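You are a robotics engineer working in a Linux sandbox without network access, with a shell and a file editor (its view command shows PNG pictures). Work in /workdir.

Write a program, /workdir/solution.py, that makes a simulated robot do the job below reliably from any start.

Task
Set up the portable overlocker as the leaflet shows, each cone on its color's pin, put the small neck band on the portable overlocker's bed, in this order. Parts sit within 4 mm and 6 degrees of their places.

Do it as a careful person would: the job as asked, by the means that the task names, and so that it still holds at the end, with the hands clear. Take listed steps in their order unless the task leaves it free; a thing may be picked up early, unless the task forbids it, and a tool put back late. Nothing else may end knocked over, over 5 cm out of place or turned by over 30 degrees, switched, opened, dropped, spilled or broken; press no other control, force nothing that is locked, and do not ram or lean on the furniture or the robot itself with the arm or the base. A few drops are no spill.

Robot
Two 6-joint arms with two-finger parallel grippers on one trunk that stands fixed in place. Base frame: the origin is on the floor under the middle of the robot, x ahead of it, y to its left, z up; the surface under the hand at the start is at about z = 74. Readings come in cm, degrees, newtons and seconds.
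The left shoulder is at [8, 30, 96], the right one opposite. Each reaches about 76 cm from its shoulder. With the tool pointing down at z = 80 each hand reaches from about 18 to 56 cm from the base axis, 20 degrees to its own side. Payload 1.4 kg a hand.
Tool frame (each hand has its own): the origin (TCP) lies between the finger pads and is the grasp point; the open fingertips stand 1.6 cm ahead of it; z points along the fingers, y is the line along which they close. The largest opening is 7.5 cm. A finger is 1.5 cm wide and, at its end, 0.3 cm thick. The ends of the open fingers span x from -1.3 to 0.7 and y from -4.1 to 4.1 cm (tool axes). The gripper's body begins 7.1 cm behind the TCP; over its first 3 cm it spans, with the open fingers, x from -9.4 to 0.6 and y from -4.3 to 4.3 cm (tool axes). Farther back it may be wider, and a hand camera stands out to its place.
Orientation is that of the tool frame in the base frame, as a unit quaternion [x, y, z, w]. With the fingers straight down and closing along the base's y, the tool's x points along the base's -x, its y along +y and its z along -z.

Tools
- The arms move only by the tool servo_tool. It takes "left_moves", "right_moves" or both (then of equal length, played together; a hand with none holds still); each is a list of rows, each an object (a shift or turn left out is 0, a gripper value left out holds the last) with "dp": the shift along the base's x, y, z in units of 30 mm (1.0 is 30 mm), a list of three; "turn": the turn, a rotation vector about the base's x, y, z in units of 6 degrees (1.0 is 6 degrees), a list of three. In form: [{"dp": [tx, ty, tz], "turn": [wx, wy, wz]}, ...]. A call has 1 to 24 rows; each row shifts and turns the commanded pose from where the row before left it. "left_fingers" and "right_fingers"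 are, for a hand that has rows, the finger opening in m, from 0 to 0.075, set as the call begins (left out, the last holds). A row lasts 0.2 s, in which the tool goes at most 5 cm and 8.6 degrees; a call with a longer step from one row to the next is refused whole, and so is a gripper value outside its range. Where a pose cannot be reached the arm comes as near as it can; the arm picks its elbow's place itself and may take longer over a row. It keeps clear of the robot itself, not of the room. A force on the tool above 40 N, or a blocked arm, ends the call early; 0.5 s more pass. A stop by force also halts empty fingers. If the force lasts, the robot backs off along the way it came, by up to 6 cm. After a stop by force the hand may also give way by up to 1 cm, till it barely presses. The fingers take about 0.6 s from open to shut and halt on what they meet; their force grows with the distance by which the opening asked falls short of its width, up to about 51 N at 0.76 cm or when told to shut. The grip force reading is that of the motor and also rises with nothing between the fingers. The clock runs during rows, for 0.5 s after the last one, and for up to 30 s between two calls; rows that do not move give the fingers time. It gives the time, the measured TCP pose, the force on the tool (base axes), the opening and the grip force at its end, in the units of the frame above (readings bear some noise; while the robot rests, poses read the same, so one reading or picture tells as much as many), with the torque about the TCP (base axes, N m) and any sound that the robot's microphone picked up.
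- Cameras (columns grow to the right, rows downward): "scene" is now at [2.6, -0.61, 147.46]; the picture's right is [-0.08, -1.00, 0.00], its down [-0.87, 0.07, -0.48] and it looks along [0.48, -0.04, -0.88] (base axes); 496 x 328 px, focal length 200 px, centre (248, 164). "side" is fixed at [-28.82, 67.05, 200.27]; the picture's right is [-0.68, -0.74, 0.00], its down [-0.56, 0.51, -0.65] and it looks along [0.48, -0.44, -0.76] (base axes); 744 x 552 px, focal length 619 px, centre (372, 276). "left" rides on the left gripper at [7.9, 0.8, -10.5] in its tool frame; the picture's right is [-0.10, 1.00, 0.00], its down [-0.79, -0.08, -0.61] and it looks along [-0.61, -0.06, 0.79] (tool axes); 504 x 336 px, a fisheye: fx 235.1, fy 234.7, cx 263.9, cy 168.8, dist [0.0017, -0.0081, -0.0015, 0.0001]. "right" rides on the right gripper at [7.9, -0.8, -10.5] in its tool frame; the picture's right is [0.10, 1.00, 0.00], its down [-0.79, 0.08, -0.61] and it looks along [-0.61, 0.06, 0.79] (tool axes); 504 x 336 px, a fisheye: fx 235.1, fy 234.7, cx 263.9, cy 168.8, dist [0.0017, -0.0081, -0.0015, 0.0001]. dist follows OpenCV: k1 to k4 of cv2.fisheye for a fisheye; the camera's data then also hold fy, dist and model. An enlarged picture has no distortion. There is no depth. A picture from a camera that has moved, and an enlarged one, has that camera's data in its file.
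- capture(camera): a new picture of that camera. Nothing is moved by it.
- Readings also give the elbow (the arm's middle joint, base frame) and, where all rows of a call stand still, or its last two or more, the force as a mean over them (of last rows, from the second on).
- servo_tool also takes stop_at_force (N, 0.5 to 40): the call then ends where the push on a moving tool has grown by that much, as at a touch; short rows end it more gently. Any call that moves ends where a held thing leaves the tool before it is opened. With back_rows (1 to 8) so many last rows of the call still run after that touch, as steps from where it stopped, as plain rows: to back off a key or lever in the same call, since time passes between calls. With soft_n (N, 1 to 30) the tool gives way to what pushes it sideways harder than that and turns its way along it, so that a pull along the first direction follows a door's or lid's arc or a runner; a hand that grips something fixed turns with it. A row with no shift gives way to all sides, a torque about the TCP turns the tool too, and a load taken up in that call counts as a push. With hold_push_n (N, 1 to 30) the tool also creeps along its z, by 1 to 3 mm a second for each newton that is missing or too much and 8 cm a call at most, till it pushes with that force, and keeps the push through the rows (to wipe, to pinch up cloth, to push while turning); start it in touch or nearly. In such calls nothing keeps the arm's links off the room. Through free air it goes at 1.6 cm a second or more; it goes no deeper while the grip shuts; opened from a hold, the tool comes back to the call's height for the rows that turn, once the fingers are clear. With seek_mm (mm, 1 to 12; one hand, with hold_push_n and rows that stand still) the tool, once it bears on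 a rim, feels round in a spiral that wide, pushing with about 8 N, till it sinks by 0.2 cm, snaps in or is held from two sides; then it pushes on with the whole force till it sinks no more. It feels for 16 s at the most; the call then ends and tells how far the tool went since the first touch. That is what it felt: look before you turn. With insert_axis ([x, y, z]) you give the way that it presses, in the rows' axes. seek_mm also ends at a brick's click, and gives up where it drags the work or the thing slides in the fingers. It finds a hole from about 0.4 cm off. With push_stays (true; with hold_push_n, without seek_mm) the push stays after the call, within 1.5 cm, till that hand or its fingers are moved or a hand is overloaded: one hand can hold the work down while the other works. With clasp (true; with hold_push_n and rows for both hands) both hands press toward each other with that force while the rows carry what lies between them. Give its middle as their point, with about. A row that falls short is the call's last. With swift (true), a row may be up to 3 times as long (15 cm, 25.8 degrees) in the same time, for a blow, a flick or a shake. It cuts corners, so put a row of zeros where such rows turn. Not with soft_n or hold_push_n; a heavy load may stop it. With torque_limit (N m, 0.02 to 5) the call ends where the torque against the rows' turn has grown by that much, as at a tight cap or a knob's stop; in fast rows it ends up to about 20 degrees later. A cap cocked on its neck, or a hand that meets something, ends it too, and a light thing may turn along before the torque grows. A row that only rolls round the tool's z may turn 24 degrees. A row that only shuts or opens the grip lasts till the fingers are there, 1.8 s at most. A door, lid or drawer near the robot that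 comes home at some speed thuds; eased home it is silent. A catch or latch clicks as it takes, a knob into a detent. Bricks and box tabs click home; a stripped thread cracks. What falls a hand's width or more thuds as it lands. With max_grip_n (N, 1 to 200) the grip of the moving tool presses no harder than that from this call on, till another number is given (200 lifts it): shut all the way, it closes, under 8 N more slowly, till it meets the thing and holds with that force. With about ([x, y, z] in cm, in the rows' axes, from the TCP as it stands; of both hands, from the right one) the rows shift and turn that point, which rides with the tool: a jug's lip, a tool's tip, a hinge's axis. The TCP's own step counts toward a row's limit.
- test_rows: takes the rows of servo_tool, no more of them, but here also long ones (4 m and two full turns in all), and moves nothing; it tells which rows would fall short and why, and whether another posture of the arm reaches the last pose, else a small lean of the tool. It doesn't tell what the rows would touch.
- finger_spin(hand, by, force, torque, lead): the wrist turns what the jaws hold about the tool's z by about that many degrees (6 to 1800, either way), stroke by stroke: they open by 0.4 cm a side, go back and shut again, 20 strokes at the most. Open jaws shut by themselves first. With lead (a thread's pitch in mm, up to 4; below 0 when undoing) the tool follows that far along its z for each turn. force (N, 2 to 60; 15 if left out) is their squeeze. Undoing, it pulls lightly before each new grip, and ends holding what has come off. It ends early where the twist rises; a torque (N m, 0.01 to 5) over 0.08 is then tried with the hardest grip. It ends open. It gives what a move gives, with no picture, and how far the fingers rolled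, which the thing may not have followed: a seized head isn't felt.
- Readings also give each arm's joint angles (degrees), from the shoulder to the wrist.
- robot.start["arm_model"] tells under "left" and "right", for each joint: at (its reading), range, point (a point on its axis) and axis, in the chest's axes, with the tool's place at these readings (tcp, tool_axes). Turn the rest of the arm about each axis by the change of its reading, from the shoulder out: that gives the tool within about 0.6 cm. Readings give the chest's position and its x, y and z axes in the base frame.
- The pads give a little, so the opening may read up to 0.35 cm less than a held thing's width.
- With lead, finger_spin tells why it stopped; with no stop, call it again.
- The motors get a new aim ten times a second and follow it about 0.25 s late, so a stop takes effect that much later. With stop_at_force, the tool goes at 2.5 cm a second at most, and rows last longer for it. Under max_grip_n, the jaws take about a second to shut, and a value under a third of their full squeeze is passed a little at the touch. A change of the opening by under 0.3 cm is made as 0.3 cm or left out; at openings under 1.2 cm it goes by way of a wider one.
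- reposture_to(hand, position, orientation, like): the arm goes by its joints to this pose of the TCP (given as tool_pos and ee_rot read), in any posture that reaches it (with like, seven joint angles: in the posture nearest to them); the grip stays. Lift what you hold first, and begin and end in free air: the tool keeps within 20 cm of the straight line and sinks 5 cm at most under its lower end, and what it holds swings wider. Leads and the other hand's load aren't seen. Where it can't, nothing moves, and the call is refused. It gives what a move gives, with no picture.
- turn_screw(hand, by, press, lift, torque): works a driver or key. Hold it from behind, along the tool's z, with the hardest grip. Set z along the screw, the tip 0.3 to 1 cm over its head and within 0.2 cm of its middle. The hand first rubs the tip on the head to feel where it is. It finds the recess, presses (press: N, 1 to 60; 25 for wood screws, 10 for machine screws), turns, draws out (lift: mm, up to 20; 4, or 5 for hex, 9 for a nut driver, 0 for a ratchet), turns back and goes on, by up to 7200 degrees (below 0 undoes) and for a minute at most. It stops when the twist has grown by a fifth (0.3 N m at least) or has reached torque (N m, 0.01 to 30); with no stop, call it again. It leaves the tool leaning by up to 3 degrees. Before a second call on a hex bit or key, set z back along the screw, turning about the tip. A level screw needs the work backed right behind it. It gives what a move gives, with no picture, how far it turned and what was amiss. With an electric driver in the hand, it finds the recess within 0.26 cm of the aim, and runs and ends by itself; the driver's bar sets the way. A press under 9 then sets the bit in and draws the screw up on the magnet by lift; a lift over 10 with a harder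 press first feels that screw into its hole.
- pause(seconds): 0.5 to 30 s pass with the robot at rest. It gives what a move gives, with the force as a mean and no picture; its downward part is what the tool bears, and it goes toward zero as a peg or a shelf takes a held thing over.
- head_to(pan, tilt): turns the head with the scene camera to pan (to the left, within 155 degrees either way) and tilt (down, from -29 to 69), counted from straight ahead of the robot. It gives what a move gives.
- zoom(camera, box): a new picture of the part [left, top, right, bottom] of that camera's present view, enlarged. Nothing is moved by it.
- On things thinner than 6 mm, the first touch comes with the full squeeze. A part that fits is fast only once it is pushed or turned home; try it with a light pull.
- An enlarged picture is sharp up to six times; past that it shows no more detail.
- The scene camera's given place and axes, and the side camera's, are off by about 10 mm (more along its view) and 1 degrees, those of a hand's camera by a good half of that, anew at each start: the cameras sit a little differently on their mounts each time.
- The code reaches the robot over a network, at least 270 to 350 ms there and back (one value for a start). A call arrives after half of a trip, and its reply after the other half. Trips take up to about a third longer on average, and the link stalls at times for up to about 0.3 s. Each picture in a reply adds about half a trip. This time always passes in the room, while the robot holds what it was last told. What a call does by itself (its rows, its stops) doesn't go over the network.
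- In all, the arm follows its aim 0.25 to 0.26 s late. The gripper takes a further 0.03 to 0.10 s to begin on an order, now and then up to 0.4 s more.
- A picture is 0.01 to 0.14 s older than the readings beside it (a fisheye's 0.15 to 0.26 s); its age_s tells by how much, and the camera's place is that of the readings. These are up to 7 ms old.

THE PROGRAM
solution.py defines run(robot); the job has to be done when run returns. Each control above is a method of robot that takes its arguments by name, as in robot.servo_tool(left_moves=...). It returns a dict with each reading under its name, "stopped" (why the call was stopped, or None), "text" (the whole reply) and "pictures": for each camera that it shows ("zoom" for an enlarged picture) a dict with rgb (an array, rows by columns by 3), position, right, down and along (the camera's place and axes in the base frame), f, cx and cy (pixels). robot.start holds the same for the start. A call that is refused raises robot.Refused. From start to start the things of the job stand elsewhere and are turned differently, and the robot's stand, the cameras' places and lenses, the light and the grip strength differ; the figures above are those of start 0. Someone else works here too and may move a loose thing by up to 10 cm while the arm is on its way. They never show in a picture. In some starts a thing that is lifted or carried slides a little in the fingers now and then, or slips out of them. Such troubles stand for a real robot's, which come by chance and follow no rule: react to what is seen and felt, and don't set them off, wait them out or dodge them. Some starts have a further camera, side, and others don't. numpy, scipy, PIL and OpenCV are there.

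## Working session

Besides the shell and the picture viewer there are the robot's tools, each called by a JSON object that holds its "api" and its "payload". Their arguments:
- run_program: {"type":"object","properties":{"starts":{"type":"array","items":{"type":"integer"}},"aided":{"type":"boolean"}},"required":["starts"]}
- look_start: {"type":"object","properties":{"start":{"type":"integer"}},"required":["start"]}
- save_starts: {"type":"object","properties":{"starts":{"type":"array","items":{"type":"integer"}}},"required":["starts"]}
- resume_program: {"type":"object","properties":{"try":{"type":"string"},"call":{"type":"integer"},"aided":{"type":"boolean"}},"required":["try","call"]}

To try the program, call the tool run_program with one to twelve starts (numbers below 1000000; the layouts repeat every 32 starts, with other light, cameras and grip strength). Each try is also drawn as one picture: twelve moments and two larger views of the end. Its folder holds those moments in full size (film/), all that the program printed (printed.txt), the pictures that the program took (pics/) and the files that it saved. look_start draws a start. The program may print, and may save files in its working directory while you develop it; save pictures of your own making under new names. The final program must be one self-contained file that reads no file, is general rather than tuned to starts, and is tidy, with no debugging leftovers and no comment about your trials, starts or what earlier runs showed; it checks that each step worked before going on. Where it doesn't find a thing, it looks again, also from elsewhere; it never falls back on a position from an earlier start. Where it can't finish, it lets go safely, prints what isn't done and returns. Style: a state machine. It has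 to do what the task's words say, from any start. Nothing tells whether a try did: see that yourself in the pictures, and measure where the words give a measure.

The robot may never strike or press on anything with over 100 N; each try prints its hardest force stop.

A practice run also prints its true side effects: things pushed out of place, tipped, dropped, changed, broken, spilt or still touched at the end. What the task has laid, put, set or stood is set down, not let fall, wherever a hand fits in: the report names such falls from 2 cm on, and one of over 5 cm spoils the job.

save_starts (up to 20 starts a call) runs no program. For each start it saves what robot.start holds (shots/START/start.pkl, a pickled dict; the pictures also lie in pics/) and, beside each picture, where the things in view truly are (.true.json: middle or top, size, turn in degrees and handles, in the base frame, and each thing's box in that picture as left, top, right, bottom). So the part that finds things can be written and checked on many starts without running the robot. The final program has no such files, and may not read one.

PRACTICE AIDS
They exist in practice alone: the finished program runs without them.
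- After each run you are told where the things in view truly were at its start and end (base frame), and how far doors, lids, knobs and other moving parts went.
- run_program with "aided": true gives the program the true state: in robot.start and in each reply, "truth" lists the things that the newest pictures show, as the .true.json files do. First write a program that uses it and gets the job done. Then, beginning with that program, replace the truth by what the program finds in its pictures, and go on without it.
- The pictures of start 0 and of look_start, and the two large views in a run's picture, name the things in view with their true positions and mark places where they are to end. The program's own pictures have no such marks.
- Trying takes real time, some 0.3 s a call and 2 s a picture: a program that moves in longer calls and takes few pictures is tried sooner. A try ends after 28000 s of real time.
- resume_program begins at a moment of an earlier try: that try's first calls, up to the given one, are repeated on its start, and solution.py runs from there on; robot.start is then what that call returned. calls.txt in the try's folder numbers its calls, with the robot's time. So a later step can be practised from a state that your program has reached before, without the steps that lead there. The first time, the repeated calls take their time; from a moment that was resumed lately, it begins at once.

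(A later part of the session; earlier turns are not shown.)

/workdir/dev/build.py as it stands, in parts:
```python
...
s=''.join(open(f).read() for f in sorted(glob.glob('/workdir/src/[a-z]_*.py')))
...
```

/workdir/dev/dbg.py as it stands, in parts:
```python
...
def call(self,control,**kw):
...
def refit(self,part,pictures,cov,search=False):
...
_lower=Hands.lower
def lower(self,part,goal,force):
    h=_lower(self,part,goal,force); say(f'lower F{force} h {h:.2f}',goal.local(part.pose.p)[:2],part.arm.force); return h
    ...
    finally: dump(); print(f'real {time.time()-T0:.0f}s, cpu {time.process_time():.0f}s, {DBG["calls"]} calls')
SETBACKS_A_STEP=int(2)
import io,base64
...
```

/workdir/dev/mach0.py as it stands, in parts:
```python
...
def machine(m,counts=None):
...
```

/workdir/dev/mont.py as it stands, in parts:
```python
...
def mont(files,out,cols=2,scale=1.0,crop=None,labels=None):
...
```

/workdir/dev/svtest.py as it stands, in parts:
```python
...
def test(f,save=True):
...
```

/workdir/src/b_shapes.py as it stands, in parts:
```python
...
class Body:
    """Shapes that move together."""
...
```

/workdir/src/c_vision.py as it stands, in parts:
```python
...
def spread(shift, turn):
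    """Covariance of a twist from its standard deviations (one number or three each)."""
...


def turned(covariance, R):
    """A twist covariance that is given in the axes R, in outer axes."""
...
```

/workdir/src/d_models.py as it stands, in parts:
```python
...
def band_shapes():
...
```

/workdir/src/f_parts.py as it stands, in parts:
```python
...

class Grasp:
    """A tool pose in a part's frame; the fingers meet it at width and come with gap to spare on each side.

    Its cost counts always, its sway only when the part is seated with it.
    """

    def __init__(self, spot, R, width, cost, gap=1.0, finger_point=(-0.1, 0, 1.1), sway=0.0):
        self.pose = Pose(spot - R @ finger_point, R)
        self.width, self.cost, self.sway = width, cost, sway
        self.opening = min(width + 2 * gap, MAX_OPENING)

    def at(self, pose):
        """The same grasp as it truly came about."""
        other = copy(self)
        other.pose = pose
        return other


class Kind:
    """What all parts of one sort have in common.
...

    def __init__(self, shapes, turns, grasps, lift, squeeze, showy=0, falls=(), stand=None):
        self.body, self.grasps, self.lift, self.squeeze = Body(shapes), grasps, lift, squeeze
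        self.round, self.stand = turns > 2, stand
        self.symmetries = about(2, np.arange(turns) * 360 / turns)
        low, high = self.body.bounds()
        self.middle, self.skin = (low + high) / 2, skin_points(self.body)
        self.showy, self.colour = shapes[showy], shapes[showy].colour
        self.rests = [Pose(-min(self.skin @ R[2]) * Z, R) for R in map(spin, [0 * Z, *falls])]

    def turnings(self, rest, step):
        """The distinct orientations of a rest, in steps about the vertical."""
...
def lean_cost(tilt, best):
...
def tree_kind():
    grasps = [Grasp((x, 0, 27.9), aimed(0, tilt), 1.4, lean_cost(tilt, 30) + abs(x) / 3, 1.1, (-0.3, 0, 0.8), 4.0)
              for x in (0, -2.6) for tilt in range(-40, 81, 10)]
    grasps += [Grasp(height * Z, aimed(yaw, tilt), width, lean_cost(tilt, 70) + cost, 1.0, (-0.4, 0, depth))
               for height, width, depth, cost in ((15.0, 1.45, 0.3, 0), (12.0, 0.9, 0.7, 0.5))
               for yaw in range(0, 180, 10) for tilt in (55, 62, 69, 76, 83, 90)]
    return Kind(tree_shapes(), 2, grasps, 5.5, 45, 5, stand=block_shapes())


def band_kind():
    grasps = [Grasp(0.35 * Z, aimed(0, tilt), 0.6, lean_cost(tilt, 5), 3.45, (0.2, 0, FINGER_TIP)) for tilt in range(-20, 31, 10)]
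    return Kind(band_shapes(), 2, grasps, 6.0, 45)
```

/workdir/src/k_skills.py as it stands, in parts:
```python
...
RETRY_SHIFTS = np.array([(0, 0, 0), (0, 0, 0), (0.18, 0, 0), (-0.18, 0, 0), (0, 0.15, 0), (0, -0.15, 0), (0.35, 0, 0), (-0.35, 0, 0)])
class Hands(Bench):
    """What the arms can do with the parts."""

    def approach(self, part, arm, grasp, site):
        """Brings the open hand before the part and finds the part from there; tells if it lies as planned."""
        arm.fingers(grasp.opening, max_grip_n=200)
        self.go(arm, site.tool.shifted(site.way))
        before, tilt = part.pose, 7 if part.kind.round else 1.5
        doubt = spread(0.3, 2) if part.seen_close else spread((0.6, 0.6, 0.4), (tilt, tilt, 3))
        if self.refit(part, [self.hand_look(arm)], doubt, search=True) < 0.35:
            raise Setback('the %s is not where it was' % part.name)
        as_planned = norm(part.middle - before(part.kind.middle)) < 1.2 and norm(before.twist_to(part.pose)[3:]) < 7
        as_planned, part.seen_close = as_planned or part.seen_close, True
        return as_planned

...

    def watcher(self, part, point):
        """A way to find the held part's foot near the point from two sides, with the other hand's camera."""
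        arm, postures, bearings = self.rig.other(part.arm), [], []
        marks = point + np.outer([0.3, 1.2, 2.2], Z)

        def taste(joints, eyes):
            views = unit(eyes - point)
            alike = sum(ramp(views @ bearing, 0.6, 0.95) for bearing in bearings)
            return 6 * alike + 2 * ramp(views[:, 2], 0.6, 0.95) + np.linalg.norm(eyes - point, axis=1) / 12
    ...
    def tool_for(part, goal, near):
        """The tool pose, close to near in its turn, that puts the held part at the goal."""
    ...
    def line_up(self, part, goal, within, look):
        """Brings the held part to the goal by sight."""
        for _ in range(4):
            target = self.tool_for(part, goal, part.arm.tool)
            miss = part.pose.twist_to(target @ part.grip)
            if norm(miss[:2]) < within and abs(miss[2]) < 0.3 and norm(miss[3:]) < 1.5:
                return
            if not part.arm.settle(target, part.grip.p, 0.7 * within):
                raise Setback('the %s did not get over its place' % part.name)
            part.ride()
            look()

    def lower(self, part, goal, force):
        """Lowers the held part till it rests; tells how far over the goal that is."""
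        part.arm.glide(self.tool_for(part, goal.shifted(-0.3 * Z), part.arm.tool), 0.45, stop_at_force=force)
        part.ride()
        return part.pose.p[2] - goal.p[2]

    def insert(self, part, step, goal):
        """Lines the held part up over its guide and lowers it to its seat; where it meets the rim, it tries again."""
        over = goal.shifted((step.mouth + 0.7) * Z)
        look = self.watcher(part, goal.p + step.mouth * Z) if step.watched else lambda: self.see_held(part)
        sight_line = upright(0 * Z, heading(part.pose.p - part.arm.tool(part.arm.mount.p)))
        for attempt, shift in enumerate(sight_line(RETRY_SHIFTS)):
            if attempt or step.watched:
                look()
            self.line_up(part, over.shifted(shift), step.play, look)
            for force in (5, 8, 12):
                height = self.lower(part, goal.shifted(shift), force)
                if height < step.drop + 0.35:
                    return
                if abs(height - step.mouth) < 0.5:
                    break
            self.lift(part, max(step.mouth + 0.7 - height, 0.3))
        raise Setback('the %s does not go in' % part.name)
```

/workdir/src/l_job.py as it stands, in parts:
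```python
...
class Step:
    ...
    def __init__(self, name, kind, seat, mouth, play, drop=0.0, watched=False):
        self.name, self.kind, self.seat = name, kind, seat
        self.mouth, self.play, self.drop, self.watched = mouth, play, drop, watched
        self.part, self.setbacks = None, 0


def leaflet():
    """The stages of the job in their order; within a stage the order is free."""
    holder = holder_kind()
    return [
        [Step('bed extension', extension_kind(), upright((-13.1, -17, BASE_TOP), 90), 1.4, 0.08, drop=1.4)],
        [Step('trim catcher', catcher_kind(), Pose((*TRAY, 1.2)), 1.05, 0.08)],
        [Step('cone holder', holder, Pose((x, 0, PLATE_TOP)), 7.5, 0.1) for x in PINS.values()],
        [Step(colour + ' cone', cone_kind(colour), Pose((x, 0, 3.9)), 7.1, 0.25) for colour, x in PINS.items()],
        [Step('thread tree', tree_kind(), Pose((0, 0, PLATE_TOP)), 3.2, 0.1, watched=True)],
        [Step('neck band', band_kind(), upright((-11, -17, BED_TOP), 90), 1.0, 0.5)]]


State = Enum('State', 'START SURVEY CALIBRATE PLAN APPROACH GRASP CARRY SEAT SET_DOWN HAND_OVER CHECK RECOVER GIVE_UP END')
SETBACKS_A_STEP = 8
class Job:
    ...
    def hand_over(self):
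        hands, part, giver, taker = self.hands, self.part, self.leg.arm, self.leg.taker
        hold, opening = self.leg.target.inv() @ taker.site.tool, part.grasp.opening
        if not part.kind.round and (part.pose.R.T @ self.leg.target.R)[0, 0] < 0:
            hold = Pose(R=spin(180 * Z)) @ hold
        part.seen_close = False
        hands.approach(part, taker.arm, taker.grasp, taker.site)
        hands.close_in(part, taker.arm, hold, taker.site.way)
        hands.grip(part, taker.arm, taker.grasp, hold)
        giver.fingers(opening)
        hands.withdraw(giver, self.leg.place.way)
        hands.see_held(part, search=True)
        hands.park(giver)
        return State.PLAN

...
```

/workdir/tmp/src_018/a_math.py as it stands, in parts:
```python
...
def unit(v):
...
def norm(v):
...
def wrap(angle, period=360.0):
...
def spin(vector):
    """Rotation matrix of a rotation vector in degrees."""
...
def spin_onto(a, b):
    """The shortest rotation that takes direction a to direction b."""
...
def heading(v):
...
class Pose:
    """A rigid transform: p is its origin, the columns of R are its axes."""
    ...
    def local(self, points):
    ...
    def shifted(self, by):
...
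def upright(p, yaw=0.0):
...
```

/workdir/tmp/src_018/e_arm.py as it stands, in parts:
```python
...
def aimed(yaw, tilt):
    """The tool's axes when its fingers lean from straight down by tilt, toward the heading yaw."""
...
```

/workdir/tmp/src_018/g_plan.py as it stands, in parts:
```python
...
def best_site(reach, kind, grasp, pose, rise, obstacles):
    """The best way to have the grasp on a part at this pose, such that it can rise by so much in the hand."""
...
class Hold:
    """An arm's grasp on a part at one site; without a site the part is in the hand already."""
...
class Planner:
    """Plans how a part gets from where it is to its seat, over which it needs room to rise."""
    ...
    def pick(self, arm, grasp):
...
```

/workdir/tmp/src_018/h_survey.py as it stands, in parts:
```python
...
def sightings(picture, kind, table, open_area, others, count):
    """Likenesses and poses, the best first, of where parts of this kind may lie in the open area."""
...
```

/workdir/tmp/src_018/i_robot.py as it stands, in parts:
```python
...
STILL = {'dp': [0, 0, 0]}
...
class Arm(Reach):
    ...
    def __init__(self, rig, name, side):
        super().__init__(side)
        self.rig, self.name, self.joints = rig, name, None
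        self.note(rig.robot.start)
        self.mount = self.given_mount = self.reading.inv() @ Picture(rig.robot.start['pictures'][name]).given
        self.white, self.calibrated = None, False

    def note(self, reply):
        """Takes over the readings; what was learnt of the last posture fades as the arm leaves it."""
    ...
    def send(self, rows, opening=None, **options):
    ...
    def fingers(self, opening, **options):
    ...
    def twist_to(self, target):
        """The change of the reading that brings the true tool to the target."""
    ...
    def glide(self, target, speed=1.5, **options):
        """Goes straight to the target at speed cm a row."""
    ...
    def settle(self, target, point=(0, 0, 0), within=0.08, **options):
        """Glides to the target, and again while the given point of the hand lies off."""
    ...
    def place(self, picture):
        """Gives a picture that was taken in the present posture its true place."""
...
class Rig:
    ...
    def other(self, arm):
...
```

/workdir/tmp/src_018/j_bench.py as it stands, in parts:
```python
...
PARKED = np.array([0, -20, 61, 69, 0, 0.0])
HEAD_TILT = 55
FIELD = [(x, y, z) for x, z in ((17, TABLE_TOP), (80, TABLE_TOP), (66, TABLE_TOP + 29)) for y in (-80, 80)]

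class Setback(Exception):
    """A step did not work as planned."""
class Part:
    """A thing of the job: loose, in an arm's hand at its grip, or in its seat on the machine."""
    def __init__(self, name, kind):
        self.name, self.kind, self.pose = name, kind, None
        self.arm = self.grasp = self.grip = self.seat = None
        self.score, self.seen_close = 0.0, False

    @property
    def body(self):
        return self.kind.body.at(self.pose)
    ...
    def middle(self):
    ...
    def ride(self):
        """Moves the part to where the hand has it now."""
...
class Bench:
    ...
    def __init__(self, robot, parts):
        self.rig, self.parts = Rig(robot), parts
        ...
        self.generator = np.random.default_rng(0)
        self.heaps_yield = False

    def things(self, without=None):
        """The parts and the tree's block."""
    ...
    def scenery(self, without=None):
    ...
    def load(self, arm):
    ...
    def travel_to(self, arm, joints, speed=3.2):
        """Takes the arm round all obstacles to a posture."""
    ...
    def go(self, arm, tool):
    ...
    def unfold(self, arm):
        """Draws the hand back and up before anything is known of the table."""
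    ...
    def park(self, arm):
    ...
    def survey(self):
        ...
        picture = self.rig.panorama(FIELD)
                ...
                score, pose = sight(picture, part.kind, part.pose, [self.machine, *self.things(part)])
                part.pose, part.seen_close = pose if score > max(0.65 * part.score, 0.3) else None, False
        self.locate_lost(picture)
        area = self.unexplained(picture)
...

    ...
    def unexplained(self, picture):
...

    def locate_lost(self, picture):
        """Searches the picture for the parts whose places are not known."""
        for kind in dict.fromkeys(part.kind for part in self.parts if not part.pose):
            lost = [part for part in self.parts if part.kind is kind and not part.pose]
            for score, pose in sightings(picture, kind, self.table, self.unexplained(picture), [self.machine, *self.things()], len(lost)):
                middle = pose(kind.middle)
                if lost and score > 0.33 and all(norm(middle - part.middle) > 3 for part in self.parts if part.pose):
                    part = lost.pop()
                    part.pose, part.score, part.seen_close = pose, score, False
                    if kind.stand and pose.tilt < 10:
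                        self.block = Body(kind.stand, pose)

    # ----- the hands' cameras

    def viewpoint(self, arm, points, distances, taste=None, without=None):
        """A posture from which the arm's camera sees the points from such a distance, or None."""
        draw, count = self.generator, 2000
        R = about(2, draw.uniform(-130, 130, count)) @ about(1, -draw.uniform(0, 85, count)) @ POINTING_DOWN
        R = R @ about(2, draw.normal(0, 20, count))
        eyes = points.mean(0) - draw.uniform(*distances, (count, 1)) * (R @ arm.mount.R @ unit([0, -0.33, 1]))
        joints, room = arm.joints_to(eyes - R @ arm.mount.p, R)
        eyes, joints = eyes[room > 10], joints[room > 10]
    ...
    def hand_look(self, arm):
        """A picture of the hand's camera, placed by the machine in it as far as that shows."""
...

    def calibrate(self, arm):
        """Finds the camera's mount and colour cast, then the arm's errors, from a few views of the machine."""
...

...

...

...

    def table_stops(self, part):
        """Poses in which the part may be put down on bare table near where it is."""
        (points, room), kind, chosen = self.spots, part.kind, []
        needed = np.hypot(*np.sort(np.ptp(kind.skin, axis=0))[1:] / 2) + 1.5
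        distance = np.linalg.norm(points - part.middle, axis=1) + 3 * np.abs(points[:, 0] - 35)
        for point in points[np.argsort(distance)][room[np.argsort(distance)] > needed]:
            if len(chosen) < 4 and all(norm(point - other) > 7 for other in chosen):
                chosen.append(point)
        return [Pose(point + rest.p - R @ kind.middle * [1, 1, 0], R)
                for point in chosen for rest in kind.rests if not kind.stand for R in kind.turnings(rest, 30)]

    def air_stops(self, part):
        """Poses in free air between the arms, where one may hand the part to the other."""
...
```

{"api": "resume_program", "payload": {"try": "021_start0", "call": 374, "aided": true}}

```text
start 0: the program ran to its end; ended at 668 s after 53 calls; force stops 0; side effects: none; picture: runs/023_start0/film.png
truly, at the start (base frame, cm): cone holder middle [27.5, 32.8, 76.5], turned 90.0 degrees; thread cone middle [51.5, 24.0, 80.4], turned 90.0 degrees; cone holder middle [27.5, 24.2, 76.5], turned 90.0 degrees; thread cone middle [42.5, 33.0, 80.4], turned 90.0 degrees; cone holder middle [25.2, 41.8, 75.7], turned 60.0 degrees; thread cone middle [56.0, 32.2, 80.4], turned -167.0 degrees; cone holder middle [34.5, 24.2, 76.5], turned 90.0 degrees; thread cone middle [42.5, 24.0, 80.4], turned 90.0 degrees; thread tree middle [52.1, -41.1, 89.0], turned 4.0 degrees; bed extension middle [51.0, -26.2, 78.4], turned -86.0 degrees; trim catcher middle [51.6, -34.4, 76.8], turned 4.0 degrees; small neck band middle [31.5, -29.3, 74.2], its own corners [[28.0, -37.2, 74.1], [34.6, -37.3, 74.1], [34.9, -37.2, 74.2], [28.3, -37.2, 74.3]], 55% lying open; portable overlocker's bed top [31.7, -3.3, 83.5], turned 0.0 degrees; cone board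 middle [40.0, 28.5, 75.1], turned -90.0 degrees; fittings board middle [51.5, -33.4, 76.0], turned -86.0 degrees; grey cardigan middle [54.5, 50.9, 76.8], its own corners (two of the hem, then the upper outer ends) [[55.3, 58.3, 74.3], [61.5, 43.0, 74.3], [54.4, 45.4, 74.5], [48.8, 51.1, 74.2]], the middle of its top edge [60.3, 53.6, 74.2], 16% lying open
truly, at the end (base frame, cm): cone holder middle [37.5, 13.8, 79.2], turned 25.0 degrees; thread cone middle [30.6, 13.7, 83.5], turned 65.0 degrees; cone holder middle [47.9, 13.7, 79.2], turned 125.0 degrees; thread cone middle [37.5, 13.6, 83.5], turned 65.0 degrees; cone holder middle [30.5, 13.6, 79.2], turned -20.0 degrees; thread cone middle [47.9, 13.8, 83.5], turned 173.0 degrees; thread cone middle [55.0, 13.6, 83.5], turned 81.0 degrees; thread tree middle [43.2, 13.7, 91.7], turned 0.0 degrees; bed extension middle [29.5, -3.3, 79.8], turned 0.0 degrees; trim catcher middle [52.4, -16.0, 77.2], turned 0.0 degrees; small neck band middle [31.4, -4.1, 84.0], its own corners [[27.6, -11.6, 83.6], [34.2, -12.0, 83.6], [33.7, -12.0, 83.8], [27.1, -11.4, 83.7]], 54% lying open; portable overlocker's bed top [31.7, -3.3, 83.5], turned 0.0 degrees
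```

```bash
cd /workdir; cut -c1-330 runs/023_start0/log.txt | sed 's/  */ /g'; python - <<'EOF'
import sys,glob,cv2; sys.path.insert(0,'dev')
from mont import mont
ims=[cv2.resize(cv2.imread(f),(360,360)) for f in sorted(glob.glob('runs/023_start0/s[0-9]*.png'))]
mont(ims,'tmp/a.png',5)
EOF
```

```text
[377|612|3] refit neck band q0.67 at [-11.35 -42.98 0.02] t0.0 y89.3 d0.14/0.7 err [-0.15 0.02 -0.07] true tilt None yaw None
[382|617|5] over [ 30.38 -30.24 76.4 ] 7.49 [-2.6 -0.4 0.7] [{'centre': [31.5, -29.3, 74.2], 'corners': [[28.3, -20.7, 74.1], [28.0, -37.2, 74.1], [34.9, -37.2, 74.2], [34.9, -20.7, 74.1]], 'top_z': 74.3, 'own_corners': [[28.0, -37.2, 74.1], [34.6, -37.3, 74.1], [34.9, -37.2, 74.2], [28.3, -37.2, 74.3]], 'lies_open': 0.55}]
[383|620|6] STOPPED stopped in row 5 (right hand): the force on the tool changed by as much as was asked; the commanded pose now l
[385|620|7] touch [ 30.41 -30.34 75.68] 7.49 [2.5 1.8 0.9] [{'centre': [31.5, -29.3, 74.2], 'corners': [[28.3, -20.7, 74.1], [28.0, -37.2, 74.1], [34.9, -37.2, 74.2], [34.9, -20.7, 74.1]], 'top_z': 74.3, 'own_corners': [[28.0, -37.2, 74.1], [34.6, -37.3, 74.1], [34.9, -37.2, 74.2], [28.3, -37.2, 74.3]], 'lies_open': 0.55}]
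[386|624|11] |
[388|624|13] pinch [ 30.41 -30.31 75.64] 0.44 [-1.2 0.3 5.1] [{'centre': [30.9, -29.3, 75.0], 'corners': [[26.6, -34.4, 74.1], [32.8, -36.5, 74.2], [32.7, -22.6, 74.1], [28.5, -23.5, 75.2]], 'top_z': 77.6, 'own_corners': [[26.5, -34.0, 74.1], [32.5, -36.6, 74.1], [32.8, -36.5, 74.2], [26.6, -34.4, 74.1]], 'lies_open': 0.28}]
[391|627|17] up [ 30.42 -30.22 79.37] 0.44 [ 0.1 0. -1.5] [{'centre': [31.2, -29.3, 78.5], 'corners': [[26.8, -34.4, 77.1], [34.0, -35.7, 76.0], [33.9, -23.9, 77.5], [29.2, -22.8, 78.2]], 'top_z': 81.2, 'own_corners': [[28.0, -35.0, 77.0], [34.0, -35.7, 76.0], [32.7, -36.6, 77.4], [26.8, -34.4, 77.1]], 'lies_open': 0.3}]
[395|631|21] up [ 30.39 -30.3 83.42] 0.44 [-0.2 0. -2.9] [{'centre': [31.2, -29.3, 82.5], 'corners': [[26.8, -34.5, 81.1], [34.0, -35.7, 80.0], [33.8, -24.0, 81.5], [29.2, -22.8, 82.2]], 'top_z': 85.2, 'own_corners': [[27.9, -35.0, 81.0], [34.0, -35.7, 80.0], [32.7, -36.6, 81.4], [26.8, -34.5, 81.1]], 'lies_open': 0.31}]
[399|634|25] up [ 30.45 -30.22 87.34] 0.44 [ 0.9 -0.7 -2.3] [{'centre': [31.3, -29.3, 86.4], 'corners': [[27.0, -34.5, 85.1], [34.1, -35.7, 83.9], [33.9, -23.9, 85.4], [29.3, -22.8, 86.2]], 'top_z': 89.1, 'own_corners': [[28.1, -35.0, 85.0], [34.1, -35.7, 83.9], [32.9, -36.6, 85.3], [27.0, -34.5, 85.1]], 'lies_open': 0.3}]
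[404|643|37] above [30.96 -4.59 96.65] 0.39 [-2.8 -2.8 -1.1] [{'centre': [32.1, -3.8, 95.5], 'corners': [[27.3, -8.8, 94.3], [33.0, -11.2, 94.8], [35.8, 1.2, 94.5], [30.2, 2.8, 93.9]], 'top_z': 98.4, 'own_corners': [[28.4, -9.2, 93.7], [34.6, -9.7, 92.5], [33.0, -11.2, 94.8], [27.3, -8.8, 94.3]], 'lies_open': 0.33}]
[408|646|42] down [30.8 -4.7 93.59] 0.39 [2.3 2.2 1.6] [{'centre': [31.9, -4.0, 92.5], 'corners': [[27.3, -9.2, 91.3], [33.1, -11.4, 91.8], [35.6, 1.0, 91.4], [30.0, 2.6, 90.8]], 'top_z': 95.4, 'own_corners': [[28.2, -9.3, 90.7], [34.4, -9.8, 89.5], [33.1, -11.4, 91.8], [27.3, -9.2, 91.3]], 'lies_open': 0.3}]
[411|648|45] down [30.74 -4.61 90.68] 0.39 [-0.2 -1.6 1.4] [{'centre': [31.9, -3.9, 89.6], 'corners': [[27.1, -8.9, 88.4], [32.8, -11.3, 88.9], [35.5, 1.1, 88.5], [30.0, 2.7, 87.9]], 'top_z': 92.5, 'own_corners': [[28.1, -9.3, 87.8], [34.4, -9.8, 86.6], [32.8, -11.3, 88.9], [27.1, -8.9, 88.4]], 'lies_open': 0.31}]
[414|651|49] down [30.91 -4.57 87.65] 0.39 [-0.2 1.1 1.3] [{'centre': [32.0, -3.8, 86.5], 'corners': [[27.3, -8.8, 85.4], [33.0, -11.2, 85.8], [35.6, 1.2, 85.5], [30.1, 2.8, 84.9]], 'top_z': 89.4, 'own_corners': [[28.3, -9.2, 84.7], [34.5, -9.7, 83.6], [33.0, -11.2, 85.8], [27.3, -8.8, 85.4]], 'lies_open': 0.32}]
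[417|654|54] low [30.57 -4.38 85.56] 0.39 [ 0.3 -0.2 1.3] [{'centre': [31.7, -3.7, 84.6], 'corners': [[26.7, -8.5, 83.6], [34.9, -10.2, 83.6], [35.4, 1.5, 83.6], [29.5, 3.2, 83.6]], 'top_z': 87.4, 'own_corners': [[28.4, -9.9, 83.6], [34.9, -10.2, 83.6], [32.7, -10.8, 83.6], [26.7, -8.5, 83.6]], 'lies_open': 0.34}]
[420|657|57] open [30.39 -4.41 85.35] 7.48 [-0.4 -0.5 -1.6] [{'centre': [31.4, -4.1, 84.0], 'corners': [[27.1, -11.4, 83.7], [34.2, -12.0, 83.6], [35.4, 3.5, 83.7], [29.0, 4.4, 83.6]], 'top_z': 85.2, 'own_corners': [[27.6, -11.6, 83.6], [34.2, -12.0, 83.6], [33.7, -12.0, 83.8], [27.1, -11.4, 83.7]], 'lies_open': 0.54}]
[425|666|61] end [ 29.49 -31.02 132.07] 7.48 [ 0.7 -1.2 1.5] [{'centre': [31.4, -4.1, 84.0], 'corners': [[27.1, -11.4, 83.7], [34.2, -12.0, 83.6], [35.4, 3.5, 83.7], [29.0, 4.4, 83.6]], 'top_z': 85.2, 'own_corners': [[27.6, -11.6, 83.6], [34.2, -12.0, 83.6], [33.7, -12.0, 83.8], [27.1, -11.4, 83.7]], 'lies_open': 0.54}]
[427|666|62] [{'name': 'small neck band', 'centre': [31.4, -4.1, 84.0], 'corners': [[27.1, -11.4, 83.7], [34.2, -12.0, 83.6], [35.4, 3.5, 83.7], [29.0, 4.4, 83.6]], 'top_z': 85.2, 'own_corners': [[27.6, -11.6, 83.6], [34.2, -12.0, 83.6], [33.7, -12.0, 83.8], [27.1, -11.4, 83.7]], 'lies_open': 0.54}]
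```

View /workdir/tmp/a.png

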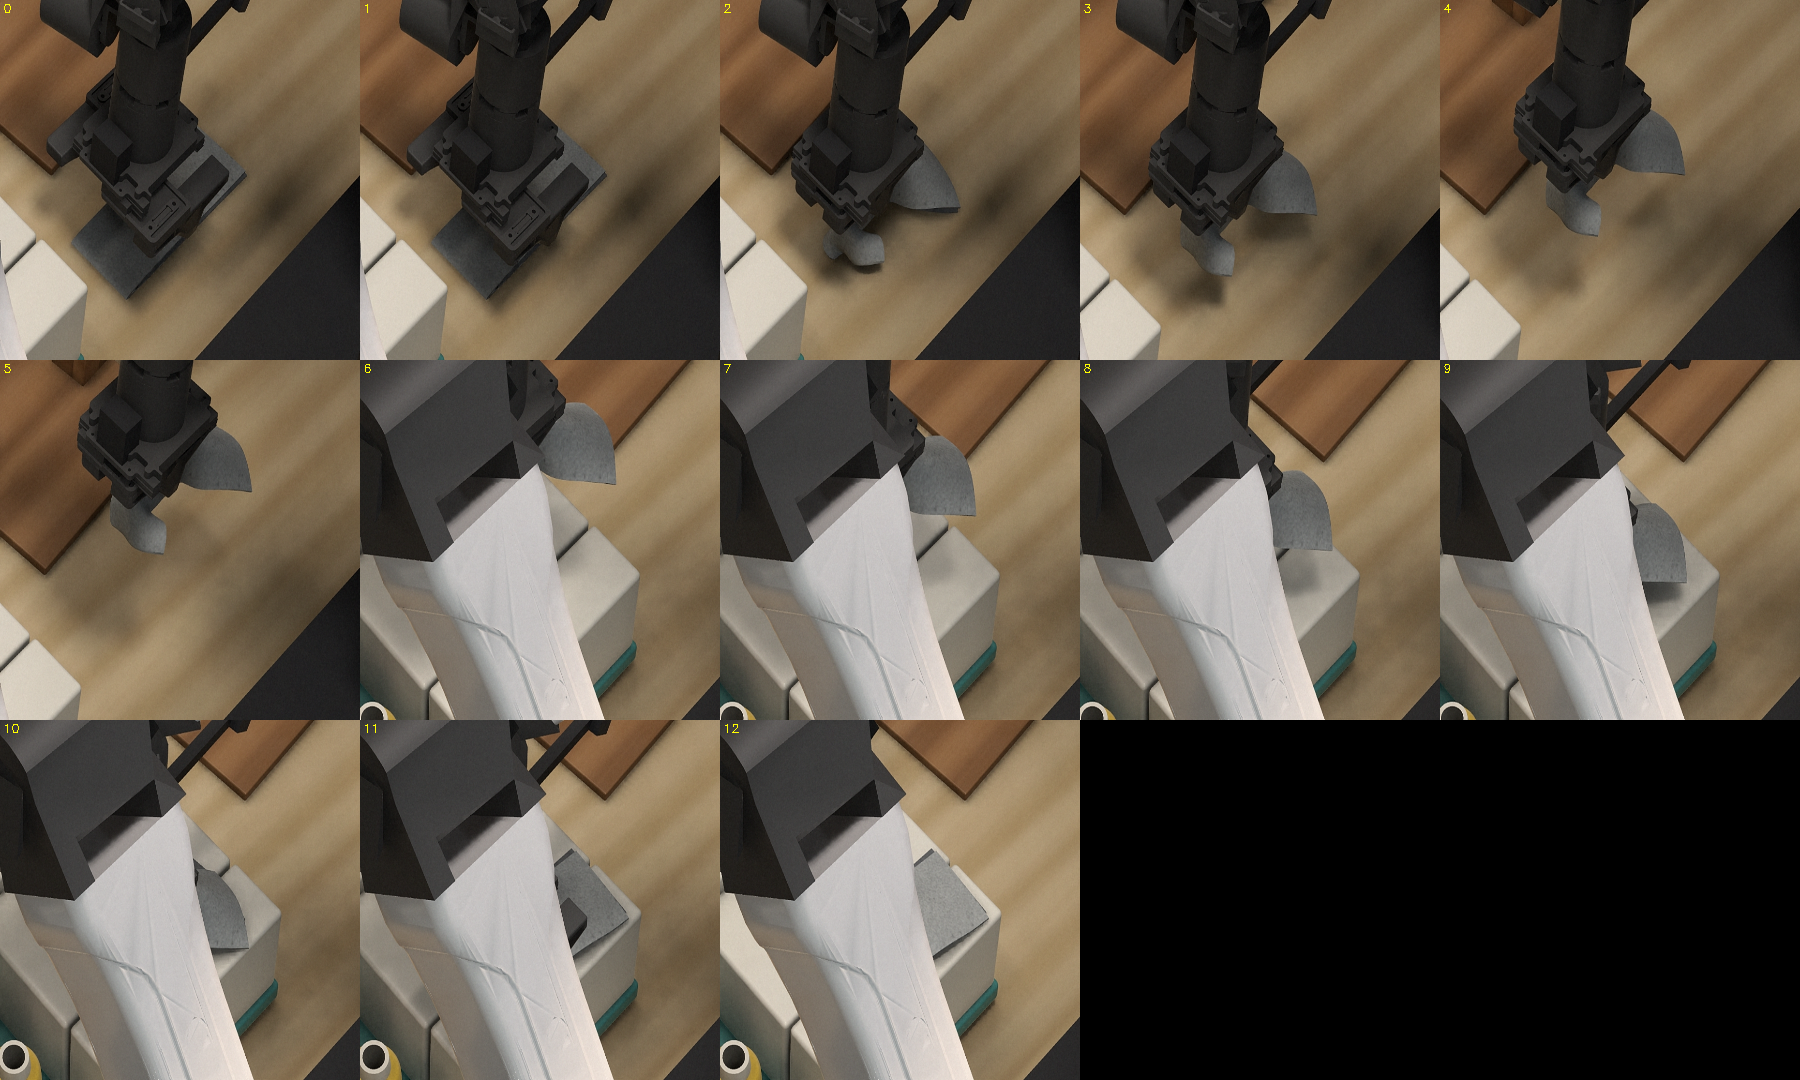

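```bash
cd /workdir
cat > dev/ed.py <<'EOF'
def sub(f,a,b):
    f='/workdir/'+f; s=open(f).read(); assert s.count(a)==1,(f,a,s.count(a)); open(f,'w').write(s.replace(a,b))
def between(f,a,b,new):
    f='/workdir/'+f; s=open(f).read(); assert s.count(a)==1,(f,a,s.count(a)); i=s.index(a); j=s.index(b,i+1) if b else len(s); open(f,'w').write(s[:i]+new+s[j:])
EOF
python - <<'EOF'
exec(open('/workdir/dev/ed.py').read())
F='src/f_parts.py'
sub(F,'''    def at(self, pose):
        """The same grasp''','''    def holds(self, opening):
        return max(self.width - 0.8, SHUT) < opening < self.width + 0.8

    def at(self, pose):
        """The same grasp''')
sub(F,'''class Grasp:''','''SHUT = 0.12  # fingers closer than this hold nothing


class Grasp:''')
sub(F,"falls=(), stand=None):","falls=(), stand=None, soft=False):")
sub(F,"self.round, self.stand = turns > 2, stand","self.round, self.stand, self.soft = turns > 2, stand, soft")
sub(F,"(12.0, 0.9, 0.7, 0.5)","(11.0, 0.9, 0.7, 0.5)")
sub(F,'''    grasps = [Grasp(0.35 * Z, aimed(0, tilt), 0.6, lean_cost(tilt, 5), 3.45, (0.2, 0, FINGER_TIP)) for tilt in range(-20, 31, 10)]
    return Kind(band_shapes(), 2, grasps, 6.0, 45)''','''    grasps = [Grasp(0.5 * Z, aimed(0, tilt), 0.7, lean_cost(tilt, 0), 3.4, (0.6 if tilt >= 0 else -0.45, 0, FINGER_TIP))
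              for tilt in range(-30, 41, 10)]
    return Kind(band_shapes(), 2, grasps, 6.0, 45, soft=True)''')

F='src/i_robot.py'
sub(F,'''        self.white, self.calibrated = None, False
''','''        self.white, self.calibrated = None, False
        self.exit = None  # the pose to which the hand draws back from close quarters
''')

F='src/j_bench.py'
sub(F,'''        self.score, self.seen_close = 0.0, False

    @property
    def body''','''        self.score, self.seen_close, self.last_pose = 0.0, False, None

    def lose(self):
        self.last_pose = self.pose or self.last_pose
        self.pose = self.arm = self.grasp = self.grip = self.seat = None

    @property
    def body''')
sub(F,'''        self.heaps_yield = False
''','''        self.heaps_yield = False
        self.mistakes = []  # kinds and places of faint sightings that a close look did not bear out
''')
sub(F,'''                part.pose, part.seen_close = pose if score > max(0.65 * part.score, 0.3) else None, False
''','''                part.seen_close = False
                if score < max(0.65 * part.score, 0.3):
                    part.lose()
                elif norm(pose(part.kind.middle) - part.middle) > 0.8:
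                    part.pose = pose
''')
between(F,'''    def locate_lost(self, picture):''','''    # ----- the hands' cameras''','''    def locate_lost(self, picture):
        """Searches the picture for the parts whose places are not known."""
        for kind in dict.fromkeys(part.kind for part in self.parts if not part.pose):
            lost = [part for part in self.parts if part.kind is kind and not part.pose]
            found = sightings(picture, kind, self.table, self.unexplained(picture), [self.machine, *self.things()], len(lost))
            for score, pose in found:
                taken = [part.middle for part in self.parts if part.pose]
                taken += [place for other, place in self.mistakes if other is kind and score < SURE]
                if lost and score > 0.33 and all(norm(pose(kind.middle) - place) > 3 for place in taken):
                    part = lost.pop()
                    part.pose, part.score, part.seen_close = pose, score, False
                    if kind.stand and pose.tilt < 10:
                        self.block = Body(kind.stand, pose)

    def doubt_place(self, part):
        """Forgets where a part was thought to be, after a close look did not show it there."""
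        if part.score < SURE:
            self.mistakes.append((part.kind, part.middle))
        part.lose()

''')
sub(F,'''HEAD_TILT = 55
''','''HEAD_POSES = ((0, 55), (20, 50), (-20, 50))
SURE = 0.6  # the likeness from which on a sighting is trusted
''')
sub(F,'''    def calibrate(self, arm):''','''    def look_at(self, points, distances, taste=None, without=None):
        """A picture of the points from a free hand that is brought there for it, or None."""
        for arm in sorted(self.rig.arms, key=lambda arm: -arm.side * points[:, 1].mean()):
            if not self.load(arm):
                self.park(self.rig.other(arm))
                joints = self.viewpoint(arm, points, distances, taste, without)
                if joints is not None:
                    self.travel_to(arm, joints)
                    return self.hand_look(arm)
        return None

    def search(self, part):
        """Looks down on the table piece by piece, from where the part was last; tells if it turned up."""
        start = part.last_pose.p if part.last_pose else self.machine.pose.p + 20 * X
        rows = np.arange(self.table[0, 0] + 9, self.table[0, 0] + 50, 17)
        spots = np.array(list(product(rows, np.linspace(*self.table[1] + [12, -12], 6), [TABLE_TOP + 3])))
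        for spot in sorted(spots, key=lambda spot: norm(spot - start)):
            points = spot + 6 * np.array([X, Y, -X, -Y])
            picture = self.look_at(points, (28, 42), lambda joints, eyes: -4 * unit(eyes - spot)[:, 2])
            if picture:
                self.locate_lost(picture)
            if any(other.pose and not other.seat for other in self.parts if other.kind is part.kind):
                return True
        return False

    def calibrate(self, arm):''')
between(F,'''    def table_stops(self, part):''','''    def air_stops''','''    def table_stops(self, part):
        """Poses in which the part may be put down on bare table near where it is."""
        (points, room), kind, chosen = self.spots, part.kind, []
        needed = np.hypot(*np.sort(np.ptp(kind.skin, axis=0))[1:] / 2) + 1.5
        distance = np.linalg.norm(points - part.middle, axis=1) + 3 * np.abs(points[:, 0] - 35)
        for point in points[np.argsort(distance)][room[np.argsort(distance)] > needed]:
            if len(chosen) < 4 and all(norm(point - other) > 7 for other in chosen):
                chosen.append(point)
        return [Pose(point + rest.p - R @ kind.middle * [1, 1, 0], R)
                for point in chosen for rest in kind.rests[bool(kind.stand):] for R in kind.turnings(rest, 30)]

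''')

F='src/k_skills.py'
between(F,'''    def approach(self''','''    def watcher(''','''    def find_close(self, part, arm, doubt, search):
        if self.refit(part, [self.hand_look(arm)], doubt, search) < 0.35:
            self.doubt_place(part)
            raise Setback('the %s is not where it was' % part.name)

    def approach(self, part, arm, grasp, site):
        """Brings the open hand before the part and finds the part from there; tells if it lies as planned."""
        arm.fingers(grasp.opening, max_grip_n=200)
        self.go(arm, site.tool.shifted(site.way))
        before, tilt = part.pose, 7 if part.kind.round else 1.5
        self.find_close(part, arm, spread(0.3, 2) if part.seen_close else spread((0.6, 0.6, 0.4), (tilt, tilt, 3)), True)
        as_planned = norm(part.middle - before(part.kind.middle)) < 1.2 and norm(before.twist_to(part.pose)[3:]) < 7
        as_planned, part.seen_close = as_planned or part.seen_close, True
        return as_planned

    def close_in(self, part, arm, hold, way):
        """Brings the open hand by sight to its hold, a pose in the part's frame."""
        arm.exit = arm.tool
        if not arm.settle((part.pose @ hold).shifted(0.38 * way), within=0.2, stop_at_force=15):
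            raise Setback('the hand did not get to the %s' % part.name)
        self.find_close(part, arm, spread(0.2, 1.5), False)
        tool = part.pose @ hold
        if part.kind.soft:
            tool = Pose(tool.p + 0.6 * Z, spin_onto(part.pose.R[:, 2], Z) @ tool.R)
        if not arm.settle(tool, within=0.15, stop_at_force=12):
            raise Setback('the hand met something at the %s' % part.name)

    def grip(self, part, arm, grasp, hold):
        """Shuts the fingers on the part, which is then this arm's load; cloth is gathered along the table."""
        if part.kind.soft:
            arm.glide(arm.tool.shifted(-2.5 * Z), 0.3, stop_at_force=5)
            arm.send([STILL] * 5, 0, hold_push_n=3, insert_axis=[0, 0, -1], max_grip_n=part.kind.squeeze)
            part.pose = (arm.tool @ hold.inv()).shifted(0.5 * Z)
        else:
            arm.fingers(0, max_grip_n=part.kind.squeeze)
        if not grasp.holds(arm.opening):
            arm.fingers(grasp.opening)
            raise Setback('the grasp missed the %s' % part.name)
        centring = (hold.inv()(part.kind.middle) - arm.tool.local(part.middle))[1] * Y
        part.arm, part.grasp, part.grip = arm, grasp, (arm.tool.inv() @ part.pose).shifted(centring)
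        part.ride()

    def lift(self, part, height):
        arm = part.arm
        stopped = arm.glide(arm.tool.shifted(height * Z), 0.8)['stopped']
        part.ride()
        if stopped:
            raise Setback('the %s did not come up' % part.name)
        arm.exit = None

    def let_go(self, part, way):
        """Opens the hand and draws it back."""
        arm = part.arm
        arm.fingers(part.grasp.opening)
        part.arm = part.grasp = part.grip = None
        arm.exit = arm.tool.shifted(way)
        self.withdraw(arm)

    def withdraw(self, arm):
        """Takes the hand out of close quarters, if it is in any."""
        target, arm.exit = arm.exit, None
        stopped = target and arm.glide(target, 1.2)['stopped']
        if self.load(arm):
            self.load(arm).ride()
        if stopped:
            raise Setback('the %s hand met something as it drew back' % arm.name)

    def see_held(self, part, search=False):
        """Finds with the hand's own camera how the part lies in it; cloth is only felt."""
        arm = part.arm
        if arm.opening < SHUT or part.kind.soft and not part.grasp.holds(arm.opening):
            raise Setback('the %s has slipped out' % part.name)
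        picture = self.hand_look(arm)
        if part.kind.soft:
            return
        for width in (1, 3, 7):
            doubt = turned(spread(width * np.array([0.25, 0.08, 0.25]), width * np.array([1.5, 3, 1.5])), arm.tool.R)
            if self.refit(part, [picture], doubt, search or width > 1) > 0.3:
                return
        raise Setback('the %s is not in the hand as it was' % part.name)

''')
sub(F,"part.grip.p, 0.7 * within):","part.grip.p, 0.7 * within, stop_at_force=15):")
between(F,'''    def lower(self''',None,'''    def lower(self, part, goal, force):
        """Lowers the held part till it rests; tells how far over the goal that is."""
        arm = part.arm
        arm.exit = arm.exit or arm.tool
        arm.glide(self.tool_for(part, goal.shifted(-0.3 * Z), arm.tool), 0.45, stop_at_force=force)
        part.ride()
        return part.pose.p[2] - goal.p[2]

    def put_down(self, part, goal):
        """Lowers the held part onto a level top."""
        for force in (5, 8, 8):
            if self.lower(part, goal, force) < 0.4:
                break
        else:
            raise Setback('the %s meets something on its way down' % part.name)
        if not part.kind.soft:
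            self.lower(part, goal.shifted(-0.7 * Z), 4)

    def insert(self, part, step, goal):
        """Lines the held part up over its guide and lowers it to its seat; where it meets the rim, it tries again."""
        over, arm = goal.shifted((step.mouth + 0.7) * Z), part.arm
        look = self.watcher(part, goal.p + step.mouth * Z) if step.watched else lambda: self.see_held(part)
        sight_line = upright(0 * Z, heading(part.pose.p - arm.tool(arm.mount.p)))
        for attempt, shift in enumerate(sight_line(RETRY_SHIFTS)):
            if attempt or step.watched:
                look()
            self.line_up(part, over.shifted(shift), step.play, look)
            for force in (5, 8, 12):
                height = self.lower(part, goal.shifted(shift), force)
                if height < step.drop + 0.35:
                    if step.watched:
                        arm.settle(self.tool_for(part, goal.shifted(0.05 * Z), arm.tool), within=0.06, stop_at_force=10)
                    return
                if abs(height - step.mouth) < 0.5:
                    break
            self.lift(part, max(step.mouth + 0.7 - height, 0.3))
        raise Setback('the %s does not go in' % part.name)
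''')

F='src/l_job.py'
between(F,'''State = Enum(''',None,'''State = Enum('State', 'START SURVEY CALIBRATE PLAN SEARCH APPROACH GRASP CARRY SEAT SET_DOWN HAND_OVER CHECK '
                      'RECOVER PUT_AWAY GIVE_UP END')
SETBACKS_A_STEP = 10


class Job:
    """The state machine; each state has a method that does its work and returns the next state."""

    def __init__(self, robot):
        self.robot, self.stages = robot, leaflet()
        self.steps = [step for stage in self.stages for step in stage]
        self.hands = Hands(robot, [Part(step.name, step.kind) for step in self.steps])
        self.arms = self.hands.rig.arms
        self.step, self.part, self.leg, self.hold = self.steps[0], None, None, None
        self.setbacks_in_hand = 0

    def run(self):
        state = State.START
        while state is not State.END:
            try:
                state = getattr(self, state.name.lower())()
            except (Setback, self.robot.Refused) as trouble:
                print('setback:', trouble)
                self.step.setbacks += 1
                state = State.RECOVER if self.step.setbacks < SETBACKS_A_STEP + 4 else State.END
        undone = [step.name for step in self.steps if not step.part]
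        print('not done: ' + ', '.join(undone) if undone else 'all done')

    @property
    def goal(self):
        return self.hands.machine.pose @ self.step.seat

    @property
    def held(self):
        return next((part for part in self.hands.parts if part.arm), None)

    def start(self):
        for arm in self.arms:
            self.hands.unfold(arm)
        return State.SURVEY

    def survey(self):
        if not self.hands.machine:
            pan, tilt = HEAD_POSES[self.step.setbacks % len(HEAD_POSES)]
            self.hands.rig.call('head_to', pan=pan, tilt=tilt)
        for arm in self.arms:
            self.hands.park(arm)
        self.hands.survey()
        if all(step.part for step in self.steps):
            return State.END
        return State.PLAN if all(arm.calibrated for arm in self.arms) else State.CALIBRATE

    def calibrate(self):
        for arm in self.arms[::-1]:
            if not arm.calibrated:
                self.hands.calibrate(arm)
                self.hands.park(arm)
        return State.PLAN

    def plan(self):
        """Chooses the next step of the present stage, a part for it, and the first leg of its way."""
        hands = self.hands
        steps = next(todo for stage in self.stages for todo in [[step for step in stage if not step.part]] if todo)
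        busy = [self.held] if self.held else [part for part in hands.parts if part.seen_close and part.pose and not part.seat]
        for hands.heaps_yield, self.step in product((False, True), steps):
            parts = [part for part in busy or hands.parts if part.kind is self.step.kind and part.pose and not part.seat]
            for self.part in sorted(parts, key=lambda part: -part.pose.p[0]):
                self.leg = self.planner().plan(hands.table_stops(self.part), hands.air_stops(self.part))
                if self.leg:
                    return State.CARRY if self.part.arm else State.APPROACH
        for self.step, self.part in product(steps, hands.parts):
            if self.part.kind is self.step.kind and not self.part.pose and not busy:
                return State.SEARCH
        self.step = steps[0]
        raise Setback('no way to bring the %s to its place' % self.step.name)

    def planner(self):
        part, step = self.part, self.step
        held = part.arm and Hold(part.arm, part.grasp.at(part.grip.inv()), None, 0.0)
        return Planner(self.arms, part.kind, part.pose, self.goal.shifted(step.drop * Z), step.mouth - step.drop + 1,
                       self.hands.scenery(part), held)

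    def search(self):
        if not self.hands.search(self.part):
            self.step.setbacks += 3
            raise Setback('the %s is nowhere to be seen' % self.part.name)
        return State.PLAN

    def approach(self):
        hands, part, leg = self.hands, self.part, self.leg
        hands.park(hands.rig.other(leg.arm))
        self.hold = part.pose.inv() @ leg.pick.tool
        as_planned = hands.approach(part, leg.arm, leg.grasp, leg.pick)
        return State.CHECK if self.step.seats(part, self.goal) else State.GRASP if as_planned else State.PLAN

    def grasp(self):
        hands, part, leg = self.hands, self.part, self.leg
        hands.close_in(part, leg.arm, self.hold, leg.pick.way)
        hands.grip(part, leg.arm, leg.grasp, self.hold)
        self.setbacks_in_hand = 0
        hands.lift(part, part.kind.lift)
        hands.see_held(part, search=True)
        return State.CARRY

    def carry(self):
        hands, part, leg = self.hands, self.part, self.leg
        hands.park(hands.rig.other(leg.arm))
        rise = self.step.mouth - self.step.drop + 2 if leg.final else 0 if leg.taker else part.kind.lift
        hands.go(leg.arm, hands.tool_for(part, leg.target.shifted(rise * Z), leg.place.tool))
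        hands.see_held(part, search=True)
        if leg.final:
            return State.SEAT
        self.step.setbacks += 1
        return State.HAND_OVER if leg.taker else State.SET_DOWN

    def seat(self):
        if self.part.kind.soft:
            self.hands.put_down(self.part, self.goal)
        else:
            self.hands.insert(self.part, self.step, self.goal)
        self.hands.let_go(self.part, self.leg.place.way)
        self.part.pose = self.part.pose.shifted(-self.step.drop * Z)
        return State.CHECK

    def check(self):
        """Looks whether the part sits in its seat, and in doubt looks again from elsewhere."""
        hands, part, goal = self.hands, self.part, self.goal
        part.seen_close, part.score = False, 0.0
        doubt = spread((1, 1, 0.2), (2, 2, 6)) if part.kind.soft else spread((0.25, 0.25, 0.4), 2)
        picture = hands.hand_look(self.leg.arm)
        for width in (1, 2, 4):
            if picture and hands.refit(part, [picture], width ** 2 * doubt, True) > 0.3 and self.step.seats(part, goal):
                self.step.part, part.seat, part.pose = part, self.step.seat, goal
                return State.SURVEY
            picture = width < 4 and hands.look_at(part.pose(part.kind.skin[:12]), (20, 36), without=part)
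        raise Setback('the %s does not sit in its place' % part.name)

    def set_down(self):
        self.hands.put_down(self.part, self.leg.target)
        self.hands.let_go(self.part, self.leg.place.way)
        self.part.score = 0.0
        return State.SURVEY

    def hand_over(self):
        hands, part, giver, taker = self.hands, self.part, self.leg.arm, self.leg.taker
        hold, opening = self.leg.target.inv() @ taker.site.tool, part.grasp.opening
        if not part.kind.round and (part.pose.R.T @ self.leg.target.R)[0, 0] < 0:
            hold = Pose(R=spin(180 * Z)) @ hold
        part.seen_close = False
        hands.approach(part, taker.arm, taker.grasp, taker.site)
        hands.close_in(part, taker.arm, hold, taker.site.way)
        hands.grip(part, taker.arm, taker.grasp, hold)
        giver.fingers(opening)
        giver.exit, taker.arm.exit = giver.tool.shifted(self.leg.place.way), None
        hands.withdraw(giver)
        hands.see_held(part, search=True)
        hands.park(giver)
        return State.PLAN

    def recover(self):
        """Takes stock after a setback: a part that fell is lost, and one that keeps making trouble is put away."""
        if self.held and self.held.arm.opening < SHUT:
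            self.held.lose()
        for arm in sorted(self.arms, key=lambda arm: self.hands.load(arm) is not None):
            self.hands.withdraw(arm)
        if self.leg:
            self.leg.grasp.cost += 0.3
        self.setbacks_in_hand += 1
        spent = self.step.setbacks >= SETBACKS_A_STEP
        if self.held and (spent or self.setbacks_in_hand > 1):
            return State.PUT_AWAY
        return State.GIVE_UP if spent else State.SURVEY

    def put_away(self):
        """Sets the held part down on the table, or back into its stand, so that it can be taken anew."""
        hands, part = self.hands, self.held
        self.part = part
        hands.park(hands.rig.other(part.arm))
        in_stand = [hands.block.pose] if part.kind.stand else []
        for stop in in_stand + sorted(hands.table_stops(part), key=lambda stop: stop.tilt // 10):
            planner = self.planner()
            site = best_site(part.arm, part.kind, planner.held.grasp, stop, part.kind.lift,
                             [body for body in planner.obstacles if body is not hands.block or stop not in in_stand])
            if site:
                hands.go(part.arm, site.tool.shifted(part.kind.lift * Z))
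                if stop in in_stand:
                    hands.insert(part, self.step, stop)
                else:
                    hands.put_down(part, stop)
                hands.let_go(part, site.way)
                part.score = 0.0
                return State.RECOVER
        raise Setback('no place to put the %s down' % part.name)

    def give_up(self):
        for arm in self.arms:
            self.hands.park(arm)
        return State.END


def run(robot):
    Job(robot).run()
''')
sub(F,'''        self.part, self.setbacks = None, 0
''','''        self.part, self.setbacks = None, 0

    def seats(self, part, goal):
        """Whether the part, as it was last seen, sits at the goal."""
        miss = goal.local(part.middle) - part.kind.middle
        turn = max(part.pose.tilt, 0 if part.kind.round else abs(wrap(part.pose.yaw - goal.yaw, 180)))
        if part.kind.soft:
            return norm(miss[:2]) < 1.8 and abs(miss[2]) < 1.5 and turn < 20
        return norm(miss[:2]) < 0.45 + 0.03 * part.kind.middle[2] and abs(miss[2]) < 0.6 and turn < 6
''')
sub(F,"upright((-11, -17, BED_TOP), 90), 1.0, 0.5)","upright((-11, -17, BED_TOP), 90), 3.0, 0.5)")
sub('dev/dbg.py',"SETBACKS_A_STEP=int(2)","SETBACKS_A_STEP=int(5)")
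EOF
python dev/build.py dbg 021@374
```

```text
2439 lines 4043 kB
```

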